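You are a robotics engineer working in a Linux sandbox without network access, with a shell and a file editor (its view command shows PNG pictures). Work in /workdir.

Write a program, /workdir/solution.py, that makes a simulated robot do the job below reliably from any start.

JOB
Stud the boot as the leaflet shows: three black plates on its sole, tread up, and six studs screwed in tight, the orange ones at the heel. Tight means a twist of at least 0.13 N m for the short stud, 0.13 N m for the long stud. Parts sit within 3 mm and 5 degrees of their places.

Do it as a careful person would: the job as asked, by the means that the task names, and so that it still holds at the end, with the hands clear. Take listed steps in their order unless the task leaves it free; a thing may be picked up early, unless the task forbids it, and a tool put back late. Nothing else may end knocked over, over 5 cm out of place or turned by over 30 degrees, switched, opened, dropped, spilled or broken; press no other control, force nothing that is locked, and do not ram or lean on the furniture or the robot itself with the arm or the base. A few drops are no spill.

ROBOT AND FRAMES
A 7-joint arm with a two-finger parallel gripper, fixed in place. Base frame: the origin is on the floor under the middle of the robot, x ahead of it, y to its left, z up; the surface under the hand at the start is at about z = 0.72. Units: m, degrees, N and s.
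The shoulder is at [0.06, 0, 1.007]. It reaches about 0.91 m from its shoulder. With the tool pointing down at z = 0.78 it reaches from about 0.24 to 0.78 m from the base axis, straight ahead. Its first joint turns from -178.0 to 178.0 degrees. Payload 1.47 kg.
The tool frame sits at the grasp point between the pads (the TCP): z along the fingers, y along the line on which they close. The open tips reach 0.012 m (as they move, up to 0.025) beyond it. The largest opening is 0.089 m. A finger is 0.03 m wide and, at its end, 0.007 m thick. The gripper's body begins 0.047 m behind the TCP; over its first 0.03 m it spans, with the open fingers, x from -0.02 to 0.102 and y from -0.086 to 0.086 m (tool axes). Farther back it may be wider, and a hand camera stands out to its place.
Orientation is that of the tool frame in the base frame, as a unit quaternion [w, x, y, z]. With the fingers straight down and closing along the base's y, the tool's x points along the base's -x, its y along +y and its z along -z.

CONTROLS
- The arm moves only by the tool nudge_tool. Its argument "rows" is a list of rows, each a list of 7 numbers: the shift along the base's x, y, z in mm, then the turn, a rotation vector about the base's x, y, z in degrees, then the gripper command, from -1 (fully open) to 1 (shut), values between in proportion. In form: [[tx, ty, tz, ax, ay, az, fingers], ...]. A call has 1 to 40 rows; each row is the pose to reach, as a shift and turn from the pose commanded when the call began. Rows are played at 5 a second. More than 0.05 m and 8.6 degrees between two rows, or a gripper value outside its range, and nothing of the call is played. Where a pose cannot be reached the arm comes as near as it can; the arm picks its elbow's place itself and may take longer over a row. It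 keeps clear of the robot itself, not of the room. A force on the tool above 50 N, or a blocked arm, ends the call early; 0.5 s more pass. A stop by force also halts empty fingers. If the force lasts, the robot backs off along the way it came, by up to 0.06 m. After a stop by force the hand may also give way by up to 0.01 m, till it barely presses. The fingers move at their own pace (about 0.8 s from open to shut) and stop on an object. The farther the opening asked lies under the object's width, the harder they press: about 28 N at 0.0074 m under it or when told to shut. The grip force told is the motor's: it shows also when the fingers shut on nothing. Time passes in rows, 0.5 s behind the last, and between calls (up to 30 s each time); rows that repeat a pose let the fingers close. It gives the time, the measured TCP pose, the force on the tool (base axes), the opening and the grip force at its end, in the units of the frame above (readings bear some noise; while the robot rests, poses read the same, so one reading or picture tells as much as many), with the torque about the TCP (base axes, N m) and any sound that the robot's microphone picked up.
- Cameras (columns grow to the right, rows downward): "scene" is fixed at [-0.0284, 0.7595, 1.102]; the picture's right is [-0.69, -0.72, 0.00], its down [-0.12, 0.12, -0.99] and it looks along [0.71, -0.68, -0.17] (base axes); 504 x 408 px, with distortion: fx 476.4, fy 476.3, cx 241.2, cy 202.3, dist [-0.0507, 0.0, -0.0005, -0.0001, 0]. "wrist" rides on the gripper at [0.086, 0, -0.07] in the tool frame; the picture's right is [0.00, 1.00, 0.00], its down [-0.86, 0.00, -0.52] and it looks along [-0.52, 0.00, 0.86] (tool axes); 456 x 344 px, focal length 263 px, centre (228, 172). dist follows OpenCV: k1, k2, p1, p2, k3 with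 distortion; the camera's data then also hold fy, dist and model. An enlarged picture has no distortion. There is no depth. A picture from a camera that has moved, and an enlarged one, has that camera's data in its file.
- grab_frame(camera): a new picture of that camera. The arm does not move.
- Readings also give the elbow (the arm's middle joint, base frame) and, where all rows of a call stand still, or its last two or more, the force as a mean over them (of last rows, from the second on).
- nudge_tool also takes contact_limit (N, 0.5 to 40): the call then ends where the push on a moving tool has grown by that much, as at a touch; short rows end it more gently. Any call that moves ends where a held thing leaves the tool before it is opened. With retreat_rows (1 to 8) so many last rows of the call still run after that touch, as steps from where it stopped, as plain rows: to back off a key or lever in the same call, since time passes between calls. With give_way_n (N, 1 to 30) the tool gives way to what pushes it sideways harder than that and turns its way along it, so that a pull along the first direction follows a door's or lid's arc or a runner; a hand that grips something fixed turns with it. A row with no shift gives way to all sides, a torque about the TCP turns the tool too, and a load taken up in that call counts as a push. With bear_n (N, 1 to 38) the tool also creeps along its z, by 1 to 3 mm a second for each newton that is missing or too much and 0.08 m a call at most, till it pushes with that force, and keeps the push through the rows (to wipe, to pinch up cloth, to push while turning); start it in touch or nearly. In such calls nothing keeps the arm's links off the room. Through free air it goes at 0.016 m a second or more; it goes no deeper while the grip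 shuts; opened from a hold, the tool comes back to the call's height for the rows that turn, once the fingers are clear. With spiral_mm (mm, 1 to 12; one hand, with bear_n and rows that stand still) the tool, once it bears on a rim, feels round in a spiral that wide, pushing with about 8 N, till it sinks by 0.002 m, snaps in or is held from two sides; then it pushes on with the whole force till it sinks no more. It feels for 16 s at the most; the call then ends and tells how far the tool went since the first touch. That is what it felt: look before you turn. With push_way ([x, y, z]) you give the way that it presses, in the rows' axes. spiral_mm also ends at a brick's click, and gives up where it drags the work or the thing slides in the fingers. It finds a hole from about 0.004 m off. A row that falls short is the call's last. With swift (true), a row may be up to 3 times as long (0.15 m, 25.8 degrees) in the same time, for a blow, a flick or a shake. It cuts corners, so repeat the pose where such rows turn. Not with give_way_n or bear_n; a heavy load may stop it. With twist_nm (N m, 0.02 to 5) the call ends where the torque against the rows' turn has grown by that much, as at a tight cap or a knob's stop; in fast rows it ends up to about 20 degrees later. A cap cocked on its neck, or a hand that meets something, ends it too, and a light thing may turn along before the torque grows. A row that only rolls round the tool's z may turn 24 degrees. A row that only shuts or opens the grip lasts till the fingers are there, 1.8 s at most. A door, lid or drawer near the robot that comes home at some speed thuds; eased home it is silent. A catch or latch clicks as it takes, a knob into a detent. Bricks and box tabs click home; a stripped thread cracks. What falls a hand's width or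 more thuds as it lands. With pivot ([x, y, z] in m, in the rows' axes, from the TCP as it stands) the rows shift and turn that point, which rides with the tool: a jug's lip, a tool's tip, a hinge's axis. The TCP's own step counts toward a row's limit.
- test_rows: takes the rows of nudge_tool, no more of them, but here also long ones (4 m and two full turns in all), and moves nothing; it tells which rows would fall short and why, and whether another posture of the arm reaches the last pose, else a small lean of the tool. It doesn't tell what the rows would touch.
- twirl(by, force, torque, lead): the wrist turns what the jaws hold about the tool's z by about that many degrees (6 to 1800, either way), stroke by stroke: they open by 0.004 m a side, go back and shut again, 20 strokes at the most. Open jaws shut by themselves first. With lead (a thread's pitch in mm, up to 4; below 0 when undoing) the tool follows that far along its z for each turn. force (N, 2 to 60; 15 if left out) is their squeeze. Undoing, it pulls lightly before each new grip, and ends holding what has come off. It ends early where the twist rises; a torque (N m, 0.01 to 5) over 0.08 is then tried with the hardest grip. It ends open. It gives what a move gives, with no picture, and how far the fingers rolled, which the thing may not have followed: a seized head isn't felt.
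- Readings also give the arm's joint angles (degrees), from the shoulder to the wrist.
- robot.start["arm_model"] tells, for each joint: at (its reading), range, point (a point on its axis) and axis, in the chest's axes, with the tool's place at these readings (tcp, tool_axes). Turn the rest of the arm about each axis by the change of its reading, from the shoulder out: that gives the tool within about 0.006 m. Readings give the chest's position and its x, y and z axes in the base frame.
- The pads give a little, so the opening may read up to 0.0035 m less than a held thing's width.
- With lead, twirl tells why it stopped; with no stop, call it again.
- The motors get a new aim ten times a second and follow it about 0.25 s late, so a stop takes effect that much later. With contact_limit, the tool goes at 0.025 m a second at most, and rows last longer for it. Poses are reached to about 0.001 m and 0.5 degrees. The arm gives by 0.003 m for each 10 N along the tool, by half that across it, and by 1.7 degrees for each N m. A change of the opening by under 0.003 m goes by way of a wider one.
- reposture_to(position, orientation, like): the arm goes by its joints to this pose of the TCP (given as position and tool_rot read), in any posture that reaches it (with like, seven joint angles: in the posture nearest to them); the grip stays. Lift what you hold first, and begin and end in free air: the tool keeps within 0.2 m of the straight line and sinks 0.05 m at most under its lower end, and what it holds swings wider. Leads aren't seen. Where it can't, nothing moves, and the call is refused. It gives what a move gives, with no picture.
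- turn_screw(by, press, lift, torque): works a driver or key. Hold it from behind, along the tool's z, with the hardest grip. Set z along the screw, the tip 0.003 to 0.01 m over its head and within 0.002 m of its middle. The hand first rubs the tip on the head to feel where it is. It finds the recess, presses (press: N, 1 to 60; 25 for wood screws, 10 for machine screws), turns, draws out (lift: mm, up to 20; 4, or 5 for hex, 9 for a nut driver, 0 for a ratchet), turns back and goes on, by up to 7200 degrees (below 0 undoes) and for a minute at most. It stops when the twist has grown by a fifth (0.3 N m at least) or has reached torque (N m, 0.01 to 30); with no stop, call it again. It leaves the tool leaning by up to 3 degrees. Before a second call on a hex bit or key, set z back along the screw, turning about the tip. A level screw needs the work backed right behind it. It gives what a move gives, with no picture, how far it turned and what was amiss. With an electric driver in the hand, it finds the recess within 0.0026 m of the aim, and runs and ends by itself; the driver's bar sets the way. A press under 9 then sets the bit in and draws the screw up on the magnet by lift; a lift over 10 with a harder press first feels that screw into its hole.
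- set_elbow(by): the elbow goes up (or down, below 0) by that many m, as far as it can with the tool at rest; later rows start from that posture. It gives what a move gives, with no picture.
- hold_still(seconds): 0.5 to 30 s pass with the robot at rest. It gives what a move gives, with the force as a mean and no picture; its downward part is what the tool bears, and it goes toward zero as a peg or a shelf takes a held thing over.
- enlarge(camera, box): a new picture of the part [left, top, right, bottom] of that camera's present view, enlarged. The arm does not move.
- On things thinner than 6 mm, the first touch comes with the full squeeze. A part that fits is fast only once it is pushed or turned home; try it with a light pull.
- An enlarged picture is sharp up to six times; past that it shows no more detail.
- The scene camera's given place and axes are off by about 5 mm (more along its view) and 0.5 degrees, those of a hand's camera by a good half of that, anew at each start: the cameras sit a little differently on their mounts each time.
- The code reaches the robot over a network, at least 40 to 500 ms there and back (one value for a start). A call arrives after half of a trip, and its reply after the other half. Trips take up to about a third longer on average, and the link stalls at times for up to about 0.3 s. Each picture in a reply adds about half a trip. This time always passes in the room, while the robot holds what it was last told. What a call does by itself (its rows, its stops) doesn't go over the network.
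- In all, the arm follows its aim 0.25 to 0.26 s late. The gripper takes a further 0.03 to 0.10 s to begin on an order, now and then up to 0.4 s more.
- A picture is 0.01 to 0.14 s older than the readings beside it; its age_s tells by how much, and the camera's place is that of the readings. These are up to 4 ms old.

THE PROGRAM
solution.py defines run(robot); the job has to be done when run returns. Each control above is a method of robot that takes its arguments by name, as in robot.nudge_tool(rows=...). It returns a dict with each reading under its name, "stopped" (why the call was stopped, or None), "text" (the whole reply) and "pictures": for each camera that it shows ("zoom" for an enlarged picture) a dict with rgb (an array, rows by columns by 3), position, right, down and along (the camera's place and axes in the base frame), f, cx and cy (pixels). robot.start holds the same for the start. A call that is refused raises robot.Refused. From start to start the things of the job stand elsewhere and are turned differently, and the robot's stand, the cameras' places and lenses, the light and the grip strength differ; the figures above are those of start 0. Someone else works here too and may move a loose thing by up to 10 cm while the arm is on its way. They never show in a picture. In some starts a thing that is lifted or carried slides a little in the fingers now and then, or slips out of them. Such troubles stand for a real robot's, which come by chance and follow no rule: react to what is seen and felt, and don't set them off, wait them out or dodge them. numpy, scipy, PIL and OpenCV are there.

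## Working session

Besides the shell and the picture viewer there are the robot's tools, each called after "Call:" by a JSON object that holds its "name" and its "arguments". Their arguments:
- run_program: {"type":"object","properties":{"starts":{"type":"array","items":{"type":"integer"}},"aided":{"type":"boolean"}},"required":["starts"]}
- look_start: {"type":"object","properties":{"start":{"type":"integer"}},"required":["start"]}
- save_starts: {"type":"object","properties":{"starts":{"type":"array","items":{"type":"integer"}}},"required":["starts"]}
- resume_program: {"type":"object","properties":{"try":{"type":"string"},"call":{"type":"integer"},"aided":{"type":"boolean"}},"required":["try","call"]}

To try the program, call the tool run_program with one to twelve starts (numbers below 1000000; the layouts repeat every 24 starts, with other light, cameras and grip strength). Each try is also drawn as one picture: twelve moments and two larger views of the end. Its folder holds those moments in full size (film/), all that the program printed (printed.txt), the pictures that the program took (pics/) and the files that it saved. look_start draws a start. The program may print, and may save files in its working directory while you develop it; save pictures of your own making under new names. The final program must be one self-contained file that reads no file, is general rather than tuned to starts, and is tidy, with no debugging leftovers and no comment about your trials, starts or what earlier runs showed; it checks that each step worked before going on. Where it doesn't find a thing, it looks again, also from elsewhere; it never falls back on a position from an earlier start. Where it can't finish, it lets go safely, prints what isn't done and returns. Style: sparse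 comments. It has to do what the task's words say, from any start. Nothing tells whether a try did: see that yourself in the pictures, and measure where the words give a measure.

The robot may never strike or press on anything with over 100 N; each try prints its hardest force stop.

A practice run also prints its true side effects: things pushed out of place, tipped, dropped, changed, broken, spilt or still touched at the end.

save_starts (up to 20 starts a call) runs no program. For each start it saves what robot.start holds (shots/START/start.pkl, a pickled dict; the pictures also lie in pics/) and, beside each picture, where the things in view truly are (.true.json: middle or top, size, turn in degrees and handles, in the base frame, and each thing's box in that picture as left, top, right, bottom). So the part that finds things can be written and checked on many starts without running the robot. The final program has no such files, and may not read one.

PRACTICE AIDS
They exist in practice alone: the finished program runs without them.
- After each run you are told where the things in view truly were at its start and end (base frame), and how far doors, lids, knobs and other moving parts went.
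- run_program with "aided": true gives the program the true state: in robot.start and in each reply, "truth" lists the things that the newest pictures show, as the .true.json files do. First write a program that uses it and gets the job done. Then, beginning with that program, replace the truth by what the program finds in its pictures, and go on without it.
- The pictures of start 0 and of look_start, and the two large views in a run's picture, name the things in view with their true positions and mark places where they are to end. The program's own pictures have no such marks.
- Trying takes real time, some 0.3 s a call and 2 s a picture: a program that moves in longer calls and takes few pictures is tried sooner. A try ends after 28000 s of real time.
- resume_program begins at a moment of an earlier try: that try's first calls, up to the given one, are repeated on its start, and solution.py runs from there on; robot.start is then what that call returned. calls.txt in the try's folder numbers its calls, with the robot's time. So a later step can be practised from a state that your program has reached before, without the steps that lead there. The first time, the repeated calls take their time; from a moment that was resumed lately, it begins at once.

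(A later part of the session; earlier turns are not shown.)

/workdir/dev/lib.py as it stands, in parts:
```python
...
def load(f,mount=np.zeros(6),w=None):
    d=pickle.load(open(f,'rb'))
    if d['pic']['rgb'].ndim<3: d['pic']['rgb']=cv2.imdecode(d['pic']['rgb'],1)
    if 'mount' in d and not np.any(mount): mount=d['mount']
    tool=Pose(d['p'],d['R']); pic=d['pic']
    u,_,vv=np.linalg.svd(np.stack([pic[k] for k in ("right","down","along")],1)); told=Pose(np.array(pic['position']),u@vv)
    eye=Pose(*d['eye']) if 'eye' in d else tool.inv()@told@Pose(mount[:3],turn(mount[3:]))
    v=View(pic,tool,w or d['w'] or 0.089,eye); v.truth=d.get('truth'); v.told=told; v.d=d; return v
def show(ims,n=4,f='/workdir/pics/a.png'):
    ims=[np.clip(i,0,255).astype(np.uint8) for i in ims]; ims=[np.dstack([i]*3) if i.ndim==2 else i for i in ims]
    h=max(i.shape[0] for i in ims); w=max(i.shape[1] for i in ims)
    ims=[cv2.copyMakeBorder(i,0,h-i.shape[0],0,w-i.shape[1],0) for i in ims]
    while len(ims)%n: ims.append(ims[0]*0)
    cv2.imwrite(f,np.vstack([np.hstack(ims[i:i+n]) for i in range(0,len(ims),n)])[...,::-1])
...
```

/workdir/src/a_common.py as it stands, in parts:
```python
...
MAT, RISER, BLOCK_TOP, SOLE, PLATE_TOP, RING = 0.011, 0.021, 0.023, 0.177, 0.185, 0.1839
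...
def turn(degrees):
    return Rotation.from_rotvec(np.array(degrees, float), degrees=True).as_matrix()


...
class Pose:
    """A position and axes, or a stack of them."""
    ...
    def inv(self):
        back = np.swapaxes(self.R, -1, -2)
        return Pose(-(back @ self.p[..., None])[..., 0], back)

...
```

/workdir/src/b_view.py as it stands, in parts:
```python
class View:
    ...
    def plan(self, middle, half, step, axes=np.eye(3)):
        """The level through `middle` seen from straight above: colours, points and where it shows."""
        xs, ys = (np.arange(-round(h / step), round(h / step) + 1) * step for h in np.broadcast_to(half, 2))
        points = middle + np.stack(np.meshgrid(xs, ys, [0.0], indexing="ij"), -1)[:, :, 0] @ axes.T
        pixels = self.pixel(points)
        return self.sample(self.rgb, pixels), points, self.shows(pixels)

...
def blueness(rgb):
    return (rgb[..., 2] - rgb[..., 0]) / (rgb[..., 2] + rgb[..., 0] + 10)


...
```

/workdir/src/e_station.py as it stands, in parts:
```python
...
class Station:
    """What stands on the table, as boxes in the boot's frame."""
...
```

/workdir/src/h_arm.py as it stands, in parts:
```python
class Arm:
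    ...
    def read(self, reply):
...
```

View /workdir/pics/a.png

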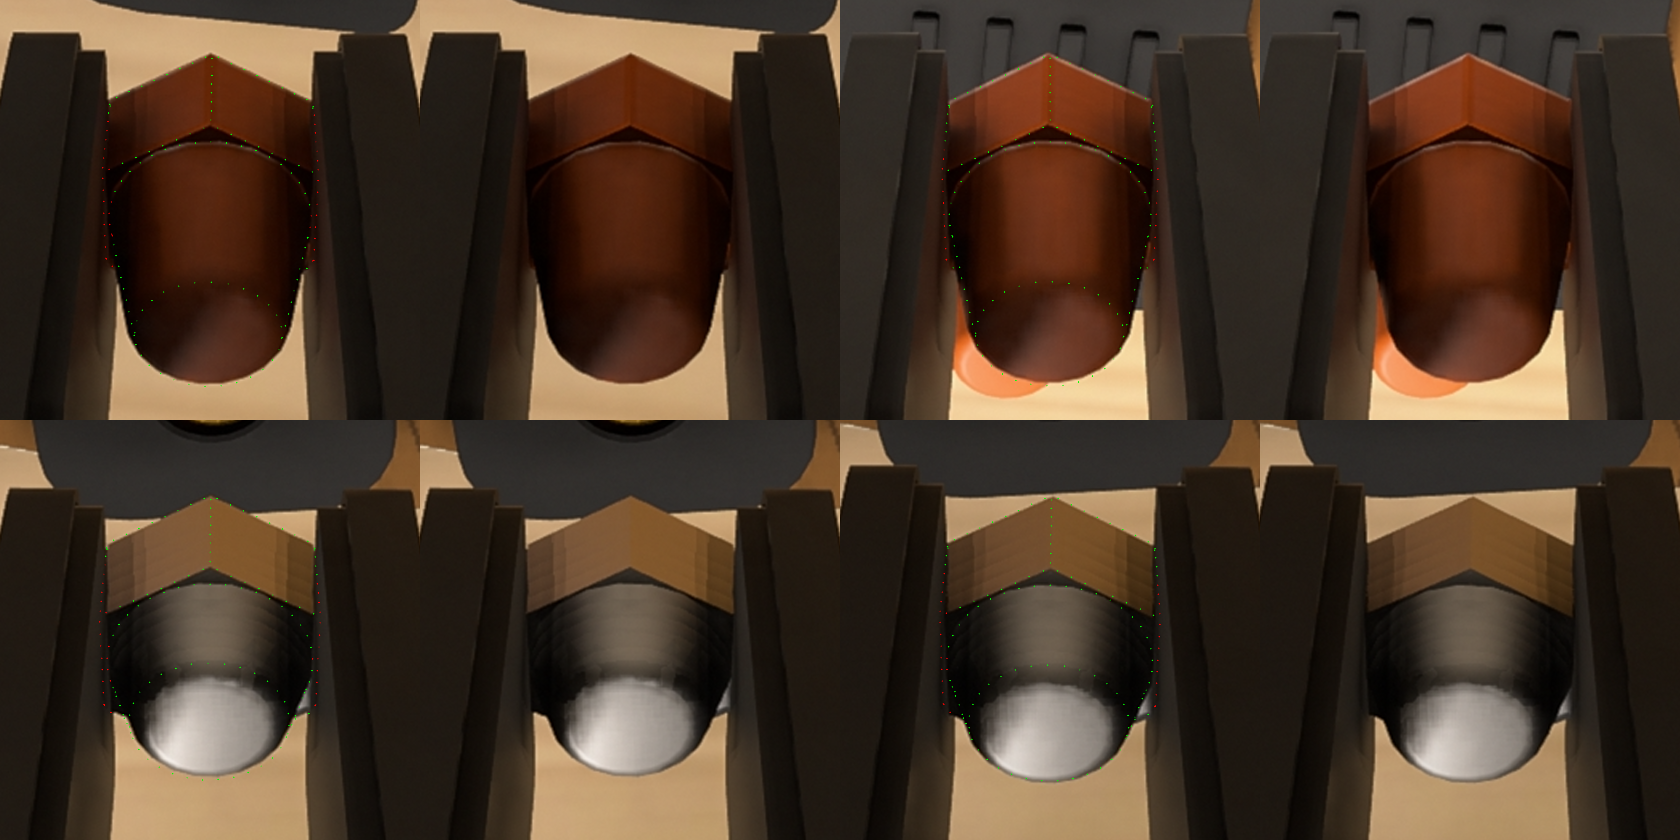

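```bash
cd /workdir && python3 - <<'E'
exec(open('dev/lib.py').read())
boot=Pose(np.array([0.6553,-0.0298,0.72]),turn(0.05*Z)); st=Station(boot)
v=load('runs/012_start0/v101.pkl')
rgb,pts,sh=v.plan(boot@np.array([0.005,0.24,RISER]),(0.12,0.06),0.00025)
im=np.ascontiguousarray(rgb[::-1,::-1]).astype(np.uint8)
im=np.ascontiguousarray(np.rot90(im,-1))
v=load('runs/012_start0/v103.pkl')
rgb,pts,sh=v.plan(boot@np.array([0.085,0.24,RISER]),(0.03,0.06),0.00025)
m=(blueness(rgb)<-0.15); L=boot.inv()@pts[m&sh]; print(L.min(0),L.max(0))
v=load('runs/012_start0/v101.pkl'); rgb,pts,sh=v.plan(boot@np.array([0.005,0.24,RISER]),(0.12,0.06),0.0005)
n,lab,s,_=cv2.connectedComponentsWithStats((blueness(rgb)<-0.15).astype(np.uint8))
for k in range(1,n):
    if s[k,4]>500: L=boot.inv()@pts[lab==k]; print(L.min(0),L.max(0))
show([im,cv2.resize(load('runs/012_start0/v031.pkl').rgb,None,fx=1.4,fy=1.4)],1)
E
```

```text
[0.073  0.2067 0.021 ] [0.097  0.2605 0.021 ]
[-0.1151  0.1801  0.021 ] [-0.0536  0.2066  0.021 ]
[-0.115   0.2266  0.021 ] [-0.0915  0.2501  0.021 ]
[-0.0855  0.2055  0.021 ] [-0.007   0.3001  0.021 ]
[-0.009  0.18   0.021] [0.0185 0.267  0.021 ]
[0.0725 0.2074 0.021 ] [0.0975 0.2604 0.021 ]
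```

View /workdir/pics/a.png

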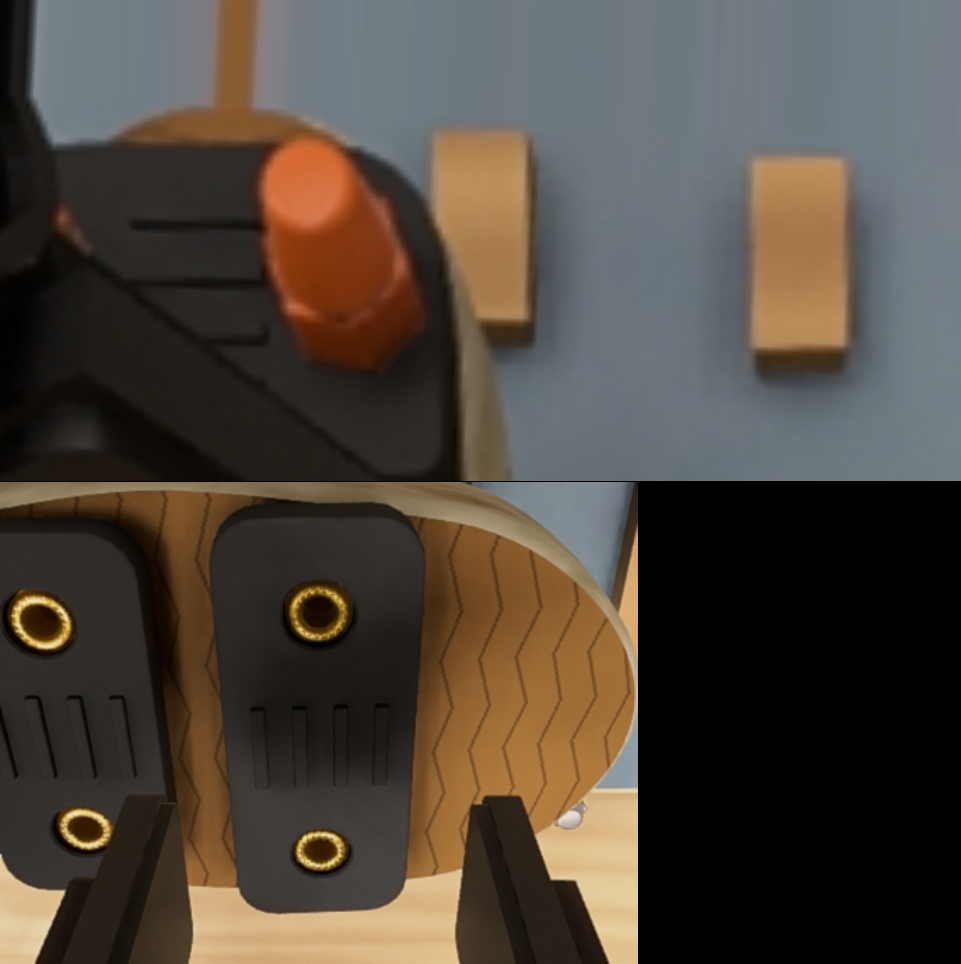

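```bash
cd /workdir; wc -l src/*.py; cat src/a_common.py src/b_view.py
```

```text
  128 src/a_common.py
  155 src/b_view.py
  129 src/c_shapes.py
   91 src/d_fit.py
  146 src/e_station.py
  156 src/f_plan.py
  180 src/g_grips.py
   84 src/h_arm.py
  378 src/i_job.py
   10 src/z_dev.py
 1457 total
"""Studs the boot: heel, ball and toe plate, then the long and the short studs."""
import itertools
from dataclasses import dataclass

import cv2
import numpy as np
from scipy.ndimage import median_filter
from scipy.optimize import least_squares
from scipy.spatial.transform import Rotation

MM = 0.001
X, Y, Z = np.eye(3)
FULL_OPEN = 0.089

# The workstation in the boot's frame: y toward the heel, z up from the table.
TABLE_Z = 0.72
MAT, RISER, BLOCK_TOP, SOLE, PLATE_TOP, RING = 0.011, 0.021, 0.023, 0.177, 0.185, 0.1839
BOARD = np.array([0.145, 0.34])
HOLES = np.array([[x, y, BLOCK_TOP] for x in (-0.05, 0.012, 0.074) for y in (-0.272, -0.21)])
SOCKETS = np.array([[mid + side * half, y, RING] for mid, half, y in (
    (-0.0002, 0.0215, 0.1022), (-0.0002, 0.02405, -0.0181), (-0.0026, 0.028, -0.0685)) for side in (-1, 1)])

SHANK, SHANK_R, HEX_HEIGHT, HEX_FLAT = 0.006, 0.003, 0.009, 0.0085


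class Failed(Exception):
    """A step that did not work."""


def unit(v):
    v = np.asarray(v, float)
    return v / np.maximum(np.linalg.norm(v, axis=-1, keepdims=True), 1e-12)


def turn(degrees):
    return Rotation.from_rotvec(np.array(degrees, float), degrees=True).as_matrix()


def turn_of(R):
    return Rotation.from_matrix(np.array(R)).as_rotvec(degrees=True)


def heading(degrees):
    a = np.radians(degrees)
    return np.stack([np.cos(a), np.sin(a), 0 * a], -1)


def bearing(v):
    return np.degrees(np.arctan2(v[..., 1], v[..., 0]))


def angle(a, b):
    return np.degrees(np.arccos(np.clip(unit(a) @ unit(b), -1, 1)))


def wrap(degrees):
    return (degrees + 180) % 360 - 180


def hand(yaw, lean=0.0):
    """Tool axes: the camera's side faces `yaw`, and the fingers lean that way from straight down."""
    return turn(np.multiply.outer(yaw, Z)) @ turn(np.multiply.outer(lean, -Y)) @ np.diag([1.0, -1.0, -1.0])


@dataclass(eq=False)
class Pose:
    """A position and axes, or a stack of them."""

    p: np.ndarray
    R: np.ndarray

    def __matmul__(self, other):
        if isinstance(other, Pose):
            return Pose(self @ other.p, self.R @ other.R)
        return self.p + (self.R @ np.asarray(other)[..., None])[..., 0]

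    def __getitem__(self, index):
        return Pose(self.p[index], self.R[index])

    def inv(self):
        back = np.swapaxes(self.R, -1, -2)
        return Pose(-(back @ self.p[..., None])[..., 0], back)

    def shifted(self, by):
        p = self.p + by
        return Pose(p, np.broadcast_to(self.R, p.shape + (3,)))

    def turned(self, degrees, about=None):
        Q, about = turn(degrees), self.p if about is None else about
        return Pose(about + Q @ (self.p - about), Q @ self.R)

    def gap(self, other):
        """Distance and angle to another pose."""
        return np.linalg.norm(other.p - self.p), np.linalg.norm(turn_of(other.R @ self.R.T))


def stacked(poses):
    return Pose(np.array([pose.p for pose in poses]), np.array([pose.R for pose in poses]))


def tip_reach(width):
    """How far the fingertips stand beyond the TCP at this opening."""
    return np.sqrt(0.055 ** 2 - (width / 2 - 0.009035) ** 2) - 0.03004


def hand_boxes(width, play=0.0):
    """The hand as boxes (low, high corner) in the tool frame, fingertips first. Fingers sweep `play` outward."""
    y, tip = width / 2 + play, tip_reach(width)
    paired = [((-0.016, width / 2, tip - 0.041), (0.016, y + 0.007, tip)),
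              ((-0.009, y + 0.007, tip - 0.042), (0.009, y + 0.013, tip - 0.009)),
              ((-0.015, y + 0.003, tip - 0.066), (0.015, y + 0.021, tip - 0.040)),
              ((-0.007, y + 0.015, tip - 0.072), (0.007, y + 0.034, tip - 0.050)),
              ((-0.007, 0.045, -0.085), (0.007, 0.057 + 0.67 * y, tip - 0.062))]
    boxes = [box for lo, hi in paired
             for box in ((lo, hi), ((lo[0], -hi[1], lo[2]), (hi[0], -lo[1], hi[2])))]
    boxes += [((-0.026, -0.051, -0.08), (0.026, 0.051, -0.047)),
              ((-0.037, -0.051, -0.16), (0.037, 0.051, -0.08)),
              ((-0.045, -0.048, -0.29), (0.045, 0.048, -0.16)),
              ((-0.059, -0.018, -0.122), (-0.034, 0.018, -0.083)),
              ((0.072, -0.017, -0.104), (0.11, 0.017, -0.066)),
              ((0.035, -0.006, -0.13), (0.075, 0.006, -0.092))]
    return np.array(boxes)


def corners(box):
    return np.array(list(itertools.product(*np.transpose(box))))


class View:
    """A picture of the wrist camera. `eye` is the camera's pose in the tool frame."""

    def __init__(self, picture, tool, width, eye):
        self.rgb = picture["rgb"].astype(np.float32)
        self.size = np.array(self.rgb.shape[1::-1])
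        self.f, self.centre = picture["f"], np.array([picture["cx"], picture["cy"]]) - 0.5
        self.tool, self.camera = tool, tool @ eye
        self.hidden = np.zeros(self.rgb.shape[:2], np.uint8)
        self.hide(tool, hand_boxes(width)[:8])
        self.field = None

    def hide(self, frame, boxes):
        for box in boxes:
            outline = cv2.convexHull(self.pixel(frame @ corners(box)).round().astype(np.int32))
            cv2.fillConvexPoly(self.hidden, outline, 1)

    def pixel(self, points):
        d = (np.asarray(points) - self.camera.p) @ self.camera.R
        return self.centre + self.f * d[..., :2] / np.maximum(d[..., 2:], 0.01)

    def on_level(self, pixels, z):
        xy = (np.asarray(pixels, float) - self.centre) / self.f
        ray = np.concatenate([xy, np.ones_like(xy[..., :1])], -1) @ self.camera.R.T
        return self.camera.p + ray * (z - self.camera.p[2]) / ray[..., 2:]

    def scale(self, point):
        """Pixels per metre at a point."""
        return self.f / ((point - self.camera.p) @ self.camera.R[:, 2])

    def sample(self, image, pixels):
        flat = np.asarray(pixels, np.float32).reshape(-1, pixels.shape[-2], 2)
        out = cv2.remap(image, flat, None, cv2.INTER_LINEAR, borderMode=cv2.BORDER_REPLICATE)
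        return out.reshape(pixels.shape[:-1] + image.shape[2:])

    def shows(self, pixels):
        inside = ((pixels > 1) & (pixels < self.size - 2)).all(-1)
        u, v = np.moveaxis(np.clip(pixels, 0, self.size - 1).astype(int), -1, 0)
        return inside & (self.hidden[v, u] == 0)

    def plan(self, middle, half, step, axes=np.eye(3)):
        """The level through `middle` seen from straight above: colours, points and where it shows."""
        xs, ys = (np.arange(-round(h / step), round(h / step) + 1) * step for h in np.broadcast_to(half, 2))
        points = middle + np.stack(np.meshgrid(xs, ys, [0.0], indexing="ij"), -1)[:, :, 0] @ axes.T
        pixels = self.pixel(points)
        return self.sample(self.rgb, pixels), points, self.shows(pixels)

    def edges(self):
        """Edge direction as a doubled angle; its length nears 1 at a crisp edge and stays low in soft shadows."""
        if self.field is None:
            image = cv2.GaussianBlur(np.log(self.rgb + 25), (0, 0), 0.8)
            gx, gy = (cv2.Sobel(image, cv2.CV_32F, *d, scale=1 / 8) for d in ((1, 0), (0, 1)))
            xx, yy, xy = (gx * gx).mean(2), (gy * gy).mean(2), (gx * gy).mean(2)
            power = xx + yy + 1e-12
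            smooth = (gx * cv2.GaussianBlur(gx, (0, 0), 2.0) + gy * cv2.GaussianBlur(gy, (0, 0), 2.0)).mean(2)
            crisp = np.clip(2.2 * (1 - smooth / power), 0, 1)
            floor = max(6 * np.median(power), 1e-4)
            self.field = np.dstack([xx - yy, 2 * xy]) * (crisp / (power + floor))[..., None]
        return self.field


def blueness(rgb):
    return (rgb[..., 2] - rgb[..., 0]) / (rgb[..., 2] + rgb[..., 0] + 10)


def find_board(view):
    """The blue board's pose (either end may be the heel's) and whether all of it shows."""
    below = np.append(view.camera.p[:2], TABLE_Z + MAT)
    rgb, points, shows = view.plan(below, 0.7, 0.003)
    mask = cv2.morphologyEx(((blueness(rgb) > 0.02) & shows).astype(np.uint8), cv2.MORPH_OPEN, np.ones((3, 3)))
    count, labels, stats, _ = cv2.connectedComponentsWithStats(mask)
    best = None
    for k in np.nonzero(stats[1:, 4] * 0.003 ** 2 > 0.02)[0] + 1:
        middle, sides, yaw = cv2.minAreaRect(points[labels == k][:, :2].astype(np.float32))
        misfit = np.abs(np.sort(sides) - 2 * BOARD + 0.008).max()
        if best is None or misfit < best[0]:
            best = misfit, Pose(np.append(middle, TABLE_Z), turn((yaw + 90 * (sides[0] > sides[1])) * Z))
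    return (None, False) if best is None else (best[1], best[0] < 0.025)


def ring_match(view, middle, half, step):
    """How well each point of a level matches the brass rim of a socket."""
    pad = round(0.008 / step)
    rgb, points, shows = view.plan(middle, np.add(half, pad * step), step)
    hue = (rgb[..., 1] - rgb[..., 2]) / (np.abs(rgb[..., 0] - rgb[..., 2]) + 10)
    brown = blueness(rgb) < -0.3
    hue = np.clip(hue - np.median(hue[brown] if brown.any() else hue), 0, 0.14) * (blueness(rgb) < -0.15)
    radius = np.hypot(*np.mgrid[-pad:pad + 1, -pad:pad + 1]) * step
    rim = np.clip((0.0058 - radius) / 0.0004 + 0.5, 0, 1) * np.clip((radius - 0.0032) / 0.0004 + 0.5, 0, 1)
    match = cv2.matchTemplate(hue.astype(np.float32), rim.astype(np.float32), cv2.TM_CCOEFF_NORMED)
    whole = cv2.erode(shows.astype(np.uint8), (radius < 0.007).astype(np.uint8))[pad:-pad, pad:-pad]
    return np.nan_to_num(match) * whole, points[pad:-pad, pad:-pad]


def find_ring(view, near, within=0.008):
    """The middle of a socket's rim on the level of `near`, or None."""
    step = 0.0002
    match, points = ring_match(view, near, within, step)
    i, j = np.unravel_index(match.argmax(), match.shape)
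    if match[i, j] < 0.55 or not (0 < i < len(match) - 1 and 0 < j < len(match) - 1):
        return None
    lines = match[i - 1:i + 2, j], match[i, j - 1:j + 2]
    if min(map(min, lines)) <= 0:
        return None
    return points[i, j] + step * np.array([(a - c) / (2 * (a + c - 2 * b) - 1e-9) for a, b, c in lines] + [0])


def find_boot(view, board):
    """The boot's frame from the pattern of its sockets, or None."""
    step = 0.0005
    match, points = ring_match(view, board.p + RING * Z, 0.15, step)
    match = cv2.dilate(match, np.ones((5, 5)))
    shifts = np.stack(np.mgrid[-60:61, -60:61], -1).reshape(-1, 1, 2)
    best = 0.45, None
    for yaw in np.add.outer([0, 180], np.arange(-5, 5.1, 0.5)).ravel():
        R = turn(yaw * Z) @ board.R
        cells = shifts + np.round((SOCKETS @ R.T)[:, :2] / step).astype(int) + len(match) // 2
        score = match[cells[..., 0], cells[..., 1]].mean(1)
        if score.max() > best[0]:
            best = score.max(), Pose(board.p + np.append(shifts[score.argmax(), 0] * step, 0), R)
    return best[1]


def calibrate(views, eye, boot):
    """Fits the camera's pose on the hand and the boot's frame to the sockets in several views."""
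    sightings = []
    for view in views:
        rings = [(k, find_ring(view, socket, 0.009)) for k, socket in enumerate(boot @ SOCKETS)]
        rings = [(k, view.pixel(ring)) for k, ring in rings if ring is not None]
        if len(rings) >= 3:
            sightings.append((view, *map(np.array, zip(*rings))))
    if len(sightings) < 4:
        raise Failed("the sockets show in too few views")

    def mounted(x):
        return eye @ Pose(x[:3] * MM, turn(x[3:6]))

    def frame(x):
        return Pose(boot.p + x[6:9] * MM, turn(x[9] * Z) @ boot.R)

    def residuals(x):
        out = [x[:3] / 3, x[3:6] / 0.3, x[10:] / 0.15]
        for (view, which, pixels), wobble in zip(sightings, x[10:].reshape(-1, 3)):
            view.camera = view.tool.shifted(wobble * MM) @ mounted(x)
            error = view.pixel(frame(x) @ SOCKETS[which]) - pixels
            out.append(error.ravel() / view.scale(frame(x) @ (RING * Z)) / 0.0001)
        return np.concatenate(out)

    fit = least_squares(residuals, np.zeros(10 + 3 * len(sightings)), loss="soft_l1", f_scale=2)
    if np.median(np.abs(fit.fun[6:])) > 3:
        raise Failed("the views of the sockets do not agree")
    log("calibration", fit.x[:10].round(2), np.median(np.abs(fit.fun[6:])).round(2), np.abs(fit.x[10:]).max().round(2))  # DEV
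    return mounted(fit.x), frame(fit.x)
```

```bash
cd /workdir; cat src/c_shapes.py src/d_fit.py src/e_station.py
```

```text
def circle(radius, z, middle=(0.0, 0.0), span=(0, 360), spacing=0.0012):
    """Points on an arc about the z axis, and the steps between them."""
    n = max(3, round(radius * np.radians(span[1] - span[0]) / spacing))
    a = np.radians(span[0] + (np.arange(n) + 0.5) / n * (span[1] - span[0]))
    points = np.stack([middle[0] + radius * np.cos(a), middle[1] + radius * np.sin(a), np.full(n, z)], 1)
    return points, np.stack([-np.sin(a), np.cos(a), 0 * a], 1) * radius * (a[1] - a[0])


def line(start, end, spacing=0.0012):
    along = np.subtract(end, start)
    n = max(2, round(np.linalg.norm(along) / spacing))
    return start + np.outer((np.arange(n) + 0.5) / n, along), np.tile(along / n, (n, 1))


def joined(curves):
    return tuple(np.concatenate(part) for part in zip(*curves))


class Shape:
    """A part's model. Subclasses give its edges, its solid and the ways it can rest."""

    DEPTHS = np.array([0.8, 1.6, 2.6, 4, 6, 8.5, 11.5, 15, 19]) * MM

    def outline(self, view, pose):
        """The edges that a camera sees: points (own frame), pixels, normals in the picture, lengths (m)."""
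        eye = pose.inv() @ view.camera.p
        points, steps = self.edges(eye)
        behind = self.solid(points[:, None] + unit(eye - points)[:, None] * self.DEPTHS[:, None]).any(1)
        points, steps = points[~behind], steps[~behind]
        pixels = view.pixel(pose @ points)
        along = view.pixel(pose @ (points + steps)) - pixels
        return points, pixels, unit(along[:, ::-1] * [-1, 1]), np.linalg.norm(along, axis=1) / view.scale(pose.p)

    def resting(self, xy, R, level):
        """The pose with these axes whose middle is over xy and whose lowest point is on a level."""
        shift = np.append(np.asarray(xy)[:2] - (R @ self.middle)[:2], level - (self.hull @ R[2]).min())
        return Pose(shift, R)

    def twins(self, pose):
        """The poses in which the part looks the same."""
        return [Pose(pose.p, pose.R @ turn(a * Z)) for a in range(0, 360, self.symmetry)]

    def like(self, pose, other):
        return min(self.twins(pose), key=lambda twin: twin.gap(other)[1])


class Stud(Shape):
    """Origin in the middle of the hexagon's underside, z toward the dome, x across flats."""

    symmetry = 60

    def __init__(self, name, top, tip_radius, orange, lying, tilts):
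        self.name, self.top, self.orange, self.lying, self.tilts = name, top, orange, lying, (0, lying, *tilts, 180)
        self.middle = np.array([0, 0, (top - SHANK) / 2])
        self.cones = ((-SHANK + 0.0005, SHANK_R, 0, SHANK_R), (HEX_HEIGHT, 0.0081, top - 0.0006, tip_radius))
        corner = [HEX_FLAT / np.cos(np.pi / 6) * heading(30 + 60 * k) for k in range(7)]
        sides = [line(a + up * Z, b + up * Z) for a, b in zip(corner, corner[1:]) for up in (0, HEX_HEIGHT)]
        sides += [line(a, a + HEX_HEIGHT * Z) for a in corner[:6]]
        rims = [circle(r, z) for z0, r0, z1, r1 in self.cones for z, r in ((z0, r0), (z1, r1))]
        self.fixed = joined(sides + rims)
        ends = [circle(SHANK_R - 0.0005, -SHANK)[0], circle(tip_radius - 0.001, top)[0]]
        self.hull = np.concatenate([self.fixed[0], *ends, corner, corner + HEX_HEIGHT * Z])
        self.flats = np.array([heading(60 * k) for k in range(3)])

    def edges(self, eye):
        curves = [self.fixed]
        for z0, r0, z1, r1 in self.cones:
            cosine = (r0 + (eye[2] - z0) * (r1 - r0) / (z1 - z0)) / (np.hypot(*eye[:2]) + 1e-9)
            for side in (-1, 1) if abs(cosine) < 1 else ():
                out = heading(bearing(eye) + side * np.degrees(np.arccos(cosine)))
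                curves.append(line(r0 * out + z0 * Z, r1 * out + z1 * Z))
        return joined(curves)

    def solid(self, points, skin=0.0001):
        z, radius = points[..., 2], np.hypot(points[..., 0], points[..., 1])
        inside = (np.abs(points @ self.flats.T).max(-1) < HEX_FLAT - skin) & (z > skin) & (z < HEX_HEIGHT - skin)
        for z0, r0, z1, r1 in self.cones:
            inside |= (z > z0 + skin) & (z < z1 - skin) & (radius < r0 + (z - z0) * (r1 - r0) / (z1 - z0) - skin)
        return inside

    def rests(self):
        """Groups of axes in which the stud can lie: each group is one tilt at all headings."""
        return [[turn(yaw * Z) @ turn(tilt * Y) for yaw in np.arange(0, 360 if 0 < tilt < 180 else 60, 7.5)]
                for tilt in self.tilts]


class Slab(Shape):
    """A flat part with holes. Origin in the middle of its underside; `radii` round its -y and +y corners."""

    lying = 0

    def __init__(self, name, size, radii, holes, hole_radius):
        self.name, self.radii, self.hole_radius = name, radii, hole_radius
        self.symmetry = 180 if radii[0] == radii[1] else 360
        self.half, self.top = np.array(size[:2]) / 2, size[2]
        self.place = holes.mean(0) * [1, 1, 0]
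        self.holes, self.middle = (holes - self.place)[:, :2], self.top / 2 * Z
        (x, y), curves = self.half, []
        for z in (0, self.top):
            for k, sign in enumerate(np.array([[1, 1], [-1, 1], [-1, -1], [1, -1]])):
                radius = radii[int(sign[1] > 0)]
                curves.append(circle(radius, z, sign * (self.half - radius), (90 * k, 90 * k + 90)))
            for side, radius in zip((-1, 1), radii):
                curves.append(line([radius - x, side * y, z], [x - radius, side * y, z], 0.002))
                curves.append(line([side * x, radii[0] - y, z], [side * x, y - radii[1], z], 0.002))
            curves += [circle(hole_radius, z, hole) for hole in self.holes]
        self.fixed = joined(curves)
        self.hull = self.fixed[0]

    def edges(self, eye):
        return self.fixed

    def solid(self, points, skin=0.0001):
        radius = np.where(points[..., 1] > 0, self.radii[1], self.radii[0])
        beyond = np.maximum(np.abs(points[..., :2]) - self.half + radius[..., None], 0)
        to_hole = np.linalg.norm(points[..., None, :2] - self.holes, axis=-1).min(-1)
        return ((np.linalg.norm(beyond, axis=-1) < radius - skin) & (to_hole > self.hole_radius + skin)
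                & (points[..., 2] > skin) & (points[..., 2] < self.top - skin))

    def rests(self):
        return [[turn(yaw * Z) for yaw in np.arange(0, self.symmetry, 4)]]


PLATES = (Slab("heel plate", (0.067, 0.046, 0.008), (0.004, 0.018), SOCKETS[0:2], 0.00685),
          Slab("ball plate", (0.082, 0.038, 0.008), (0.009, 0.009), SOCKETS[2:4], 0.00685),
          Slab("toe plate", (0.092, 0.038, 0.008), (0.009, 0.009), SOCKETS[4:6], 0.00685))
BLOCK = Slab("block", (0.164, 0.101, BLOCK_TOP - MAT), (0.0005, 0.0005), HOLES, 0.00365)
LONG = Stud("long stud", 0.0217, 0.0054, True, 103, ())
SHORT = Stud("short stud", 0.016, 0.006, False, 90, (45, 111))
EDGE_COST = 0.3


def doubled(normals):
    return np.stack([normals[..., 0] ** 2 - normals[..., 1] ** 2, 2 * normals[..., 0] * normals[..., 1]], -1)


def agreement(view, shape, pose):
    """How much of the model's outline (mm) lies on edges, net of a cost for all of it; and the share that does."""
    _, pixels, normals, lengths = shape.outline(view, pose)
    lengths = lengths * view.shows(pixels) / MM
    across = pixels[:, None] + normals[:, None] * np.array([-1, 0, 1])[:, None] * 0.0002 * view.scale(pose.p)
    match = (view.sample(view.edges(), across) * doubled(normals)[:, None]).sum(-1).max(1)
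    return lengths @ (match - EDGE_COST), lengths @ match / max(lengths.sum(), 40)


class Sweep:
    """Scores a model at every shift on a level, from the edges of one picture."""

    BINS = 12

    def __init__(self, view, middle, within, size, step):
        self.view, self.middle, self.step, self.reach = view, middle, step, round(within / step)
        _, points, shows = view.plan(middle, within + size, step)
        field = cv2.GaussianBlur(view.edges(), (0, 0), max(0.5, 0.5 * step * view.scale(middle)))
        field = view.sample(field, view.pixel(points))
        a = np.arange(self.BINS) * 2 * np.pi / self.BINS
        maps = [cv2.dilate(field @ np.float32([c, s]), np.ones((2, 2))) for c, s in zip(np.cos(a), np.sin(a))]
        maps = (np.array(maps) - EDGE_COST / 2) * shows
        self.count = len(shows)
        self.windows = np.lib.stride_tricks.sliding_window_view(maps, (2 * self.reach + 1,) * 2, (1, 2))

    def scores(self, shape, pose):
        _, pixels, normals, lengths = shape.outline(self.view, pose)
        cells = (self.view.on_level(pixels, self.middle[2]) - self.middle)[:, :2] / self.step
        cells = np.round(cells + 0.5).astype(int) + self.count // 2 - self.reach
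        keep = ((cells >= 0) & (cells < self.windows.shape[1])).all(1)
        bins = np.round(np.arctan2(normals[:, 1], normals[:, 0]) / np.pi * self.BINS).astype(int) % self.BINS
        return np.tensordot(lengths[keep].astype(np.float32), self.windows[(bins[keep], *cells[keep].T)], 1)

    def best(self, shape, poses):
        found = []
        for pose in poses:
            scores = self.scores(shape, pose)
            cell = np.unravel_index(scores.argmax(), scores.shape)
            found.append((scores.max(), pose.shifted(np.append(np.subtract(cell, self.reach) * self.step, 0))))
        return sorted(found, key=lambda f: -f[0])


def refine(view, shape, pose, axes, slack):
    """Draws the model onto the picture's edges. `slack` is the doubt in mm and degrees along and about `axes`."""
    start, x, scale = pose, np.zeros(6), view.scale(pose.p)
    for reach in (1.5, 1.0, 0.7, 0.5, 0.4):
        points, pixels, normals, lengths = shape.outline(view, pose)
        offsets = np.linspace(-1, 1, 25) * max(reach * MM * scale, 1.5)
        across = pixels[:, None] + normals[:, None] * offsets[:, None]
        match = (view.sample(view.edges(), across) * doubled(normals)[:, None]).sum(-1).clip(0)
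        pull = match ** 4 * np.exp(-2 * np.linspace(-1, 1, 25) ** 2) + 1e-12
        error = pull @ offsets / pull.sum(1) / scale / MM
        weight = match.max(1) ** 2 * lengths / MM * view.shows(pixels) / (1 + (3 * error / reach) ** 2) / 0.6 ** 2
        world, middle = pose @ points, pose @ shape.middle
        moves = [a * MM + 0 * world for a in axes.T] + [np.radians(np.cross(a, world - middle)) for a in axes.T]
        J = np.stack([((view.pixel(world + m) - pixels) * normals).sum(1) for m in moves], 1) / scale / MM
        prior = 1 / np.square(slack)
        x += np.linalg.solve(J.T * weight @ J + np.diag(prior), J.T @ (weight * error) - prior * x)
        pose = start.turned(axes @ x[3:], start @ shape.middle).shifted(axes @ x[:3] * MM)
    return pose


def find_in_hand(view, shape, expected):
    """The pose of a held part, which may have slid between the pads, or None."""
    axes, middle = view.tool.R, expected @ shape.middle
    across = unit(np.cross(axes[:, 1], middle - view.camera.p))
    rolls = [expected.R[:, 2] * roll for roll in ((0, -30, -15, 15) if isinstance(shape, Stud) else (0,))]

    def score(pose):
        return agreement(view, shape, pose)[0]

    def best_of(starts, slack):
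        starts = sorted(starts, key=score)[-3:]
        return max((refine(view, shape, start, axes, slack) for start in starts), key=score)

    spin = 5 if isinstance(shape, Stud) else 1
    slides = [across * shift * MM for shift in range(-10, 11)]
    steady = best_of([expected.turned(roll).shifted(axes[:, 0] * shift * MM) for roll in rolls for shift in (-1, 0, 1)],
                     [1.5, 0.3, 0.15, 0.7, 1.5, spin])
    slid = best_of([expected.turned(roll).turned(axes[:, 1] * tip, middle).shifted(slide)
                    for roll in rolls for tip in range(-24, 25, 8) for slide in slides], [4, 0.3, 4, 1, 6, spin])
    slid = refine(view, shape, slid, axes, [4, 0.3, 4, 1, 6, spin])
    pose = slid if score(slid) > 1.15 * score(steady) + 3 else steady
    return pose if agreement(view, shape, pose)[1] > 0.5 else None
NEAREST = 0.24


@dataclass(eq=False)
class Sighting:
    shape: Shape
    pose: Pose
    eye: np.ndarray = None

    @property
    def middle(self):
        return self.pose @ self.shape.middle

    @property
    def tilt(self):
        return angle(self.pose.R[:, 2], Z)


def box_distance(points, boxes):
    """Signed distance from each point to each box."""
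    beyond = np.abs(points[..., None, :] - boxes.mean(1)) - np.diff(boxes, axis=1)[:, 0] / 2
    return np.linalg.norm(beyond.clip(0), axis=-1) + beyond.max(-1).clip(max=0)


class Station:
    """What stands on the table, as boxes in the boot's frame."""

    BOOT = np.array([((-0.052, -0.11, 0.025), (0.052, 0.142, SOLE)),
                     ((-0.042, -0.128, 0.115), (0.038, -0.11, SOLE)),
                     ((-0.03, -0.141, 0.125), (0.026, -0.128, SOLE)),
                     ((-0.059, 0.04, 0.025), (0.059, 0.066, SOLE + 0.002))])
    LEAFLET = np.array([((0.15 + 0.4 * z, 0.02, z), (0.4, 0.56, z + 0.04)) for z in np.arange(0, 0.27, 0.04)])
    ROOM = np.array([((-0.4, -1.2, 0), (0.5, -0.465, 0.065)),
                     ((0.34, -1.2, 0), (0.6, 0.6, 1.2)),
                     ((0.17, -1.2, 0.6), (0.6, 0.6, 1.2))])

    def __init__(self, boot):
        self.boot, self.parts = boot, []
        self.block = boot @ Pose(BLOCK.place + MAT * Z, np.eye(3))

    def box_of(self, shape, pose):
        points = (self.boot.inv() @ pose) @ shape.hull
        return np.array([points.min(0), points.max(0)])

    def floors(self):
        return np.array([((-0.42, -1.2, -0.1), (0.5, 0.6, 0)), ((*-BOARD, 0), (*BOARD, MAT)),
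                         self.box_of(BLOCK, self.block), ((-0.06, -0.126, 0), (0.06, 0.13, 0.025))])

    def obstacles(self, but=None):
        parts = [self.box_of(part.shape, part.pose) for part in self.parts if part is not but]
        return np.concatenate([self.floors(), self.BOOT, self.LEAFLET, self.ROOM, np.reshape(parts, (-1, 2, 3))])

    def holes(self):
        return self.block @ np.c_[BLOCK.holes, np.full(6, BLOCK.top)]

    def seat(self, plate):
        return self.boot @ Pose(plate.place + SOLE * Z, np.eye(3))

    def level(self, height):
        return self.boot.p[2] + height

    def bears(self, shape, pose, level):
        """Whether a part with this pose would rest on that level, and not in something or in the air."""
        points = (self.boot.inv() @ pose) @ shape.hull
        if level > self.level(SOLE - 0.01):
            return box_distance(points.mean(0) * [1, 1, 0] + SOLE * Z, self.BOOT).min() < MM
        if isinstance(shape, Stud) and abs(level - self.level(BLOCK_TOP - SHANK)) < MM:
            return pose.R[2, 2] > 0.95 and np.linalg.norm(self.holes() - pose.p, axis=1).min() < 0.003
        gap = box_distance(points, self.floors()).min()
        return -0.002 < gap < (0.001 if isinstance(shape, Stud) else RISER - MAT + MM)

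    def levels(self, shape, near):
        if near[2] > self.level(SOLE - 0.05):
            return self.level(np.array([SOLE, PLATE_TOP]))
        return self.level(np.array([0, MAT, BLOCK_TOP, BLOCK_TOP - SHANK if isinstance(shape, Stud) else RISER]))


def orange_share(view, shape, pose):
    body = shape.hull[shape.hull[:, 2] > 0] * [0.6, 0.6, 0.9]
    pixels = view.pixel(pose @ body)
    red, green, _ = view.sample(view.rgb, pixels).T
    shown = view.shows(pixels)
    return ((red > 1.55 * green + 5) & shown).sum() / max(shown.sum(), 1)


def identify(view, station, shapes, near, within, earlier=None):
    """The part that rests near a point, or None. An earlier sighting helps to tell on which level."""
    size = max(np.linalg.norm(shape.hull - shape.middle, axis=1).max() for shape in shapes)
    sweep = Sweep(view, near, within, 1.3 * size, 0.0005 if size < 0.02 else 0.001)
    guesses = []
    for shape in shapes:
        for group in shape.rests():
            for score, pose in sweep.best(shape, [Pose(near - R @ shape.middle, R) for R in group])[:2]:
                if not isinstance(shape, Stud) or shape.orange == (orange_share(view, shape, pose) > 0.4):
                    guesses.append((score, shape, pose))
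    best = 0, None
    for _, shape, guess in sorted(guesses, key=lambda g: -g[0])[:4]:
        pixel = view.pixel(guess @ shape.middle)
        for level in station.levels(shape, near):
            height = (shape.resting(near, guess.R, level) @ shape.middle)[2]
            pose = shape.resting(view.on_level(pixel, height), guess.R, level)
            pose = refine(view, shape, pose, np.eye(3), [2, 2, 0.1, 0.5, 0.5, 6])
            score, share = agreement(view, shape, pose)
            if share < 0.55 or score < 30 or not station.bears(shape, pose, level):
                continue
            if earlier is not None and earlier.eye is not None:
                off_ray = np.cross(pose @ shape.middle - earlier.eye, unit(earlier.middle - earlier.eye))
                score -= 3 * min(np.linalg.norm(off_ray) / MM, 6)
            if score > best[0]:
                best = score, Sighting(shape, pose, view.camera.p)
    return best[1]


def peaks(strength, points, apart, least):
    tops = np.argwhere((strength >= cv2.dilate(strength, np.ones((apart, apart)))) & (strength > least))
    return [points[i, j] for i, j in sorted(tops, key=lambda top: -strength[tuple(top)])]


def open_ground(view, station, height):
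    """A plan of the table in the boot's axes, and where nothing hides it."""
    view.hide(station.boot, station.BOOT + [[-0.004], [0.004]])
    rgb, points, shows = view.plan(view.on_level(view.centre, station.level(height)), 0.34, 0.002, station.boot.R)
    beyond = np.concatenate([station.LEAFLET[:1], station.ROOM[:2]])
    local = station.boot.inv() @ points
    return rgb, points, shows & (box_distance(local, beyond).min(-1) > 0) & (points[..., 0] > NEAREST)


def stud_spots(view, station):
    """Places that differ from their surroundings on all four sides."""
    rgb, points, shows = open_ground(view, station, MAT + 0.008)
    image = np.log(rgb + 25)
    differences = []
    for axis in (0, 1):
        around = median_filter(image, size=np.roll([11, 1, 1], axis))
        differences += [np.linalg.norm(image - np.roll(around, shift, axis), axis=2) for shift in (-13, 13)]
    odd = np.minimum(np.min(differences, 0), 0.5) * cv2.erode(shows.astype(np.uint8), np.ones((3, 3)))
    return peaks(cv2.GaussianBlur(odd.astype(np.float32), (0, 0), 2.5) * shows, points, 9, 0.1)


def plate_spots(view, station):
    """Dark places as wide as a plate."""
    rgb, points, shows = open_ground(view, station, RISER + 0.004)
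    light = rgb.max(2)
    shows &= box_distance(station.boot.inv() @ points, station.floors()[3:])[..., 0] > 0.006
    dark = (light < 0.6 * np.median(light[shows])) & shows
    return peaks(cv2.GaussianBlur(dark.astype(np.float32), (0, 0), 7) * shows, points, 21, 0.35)
```

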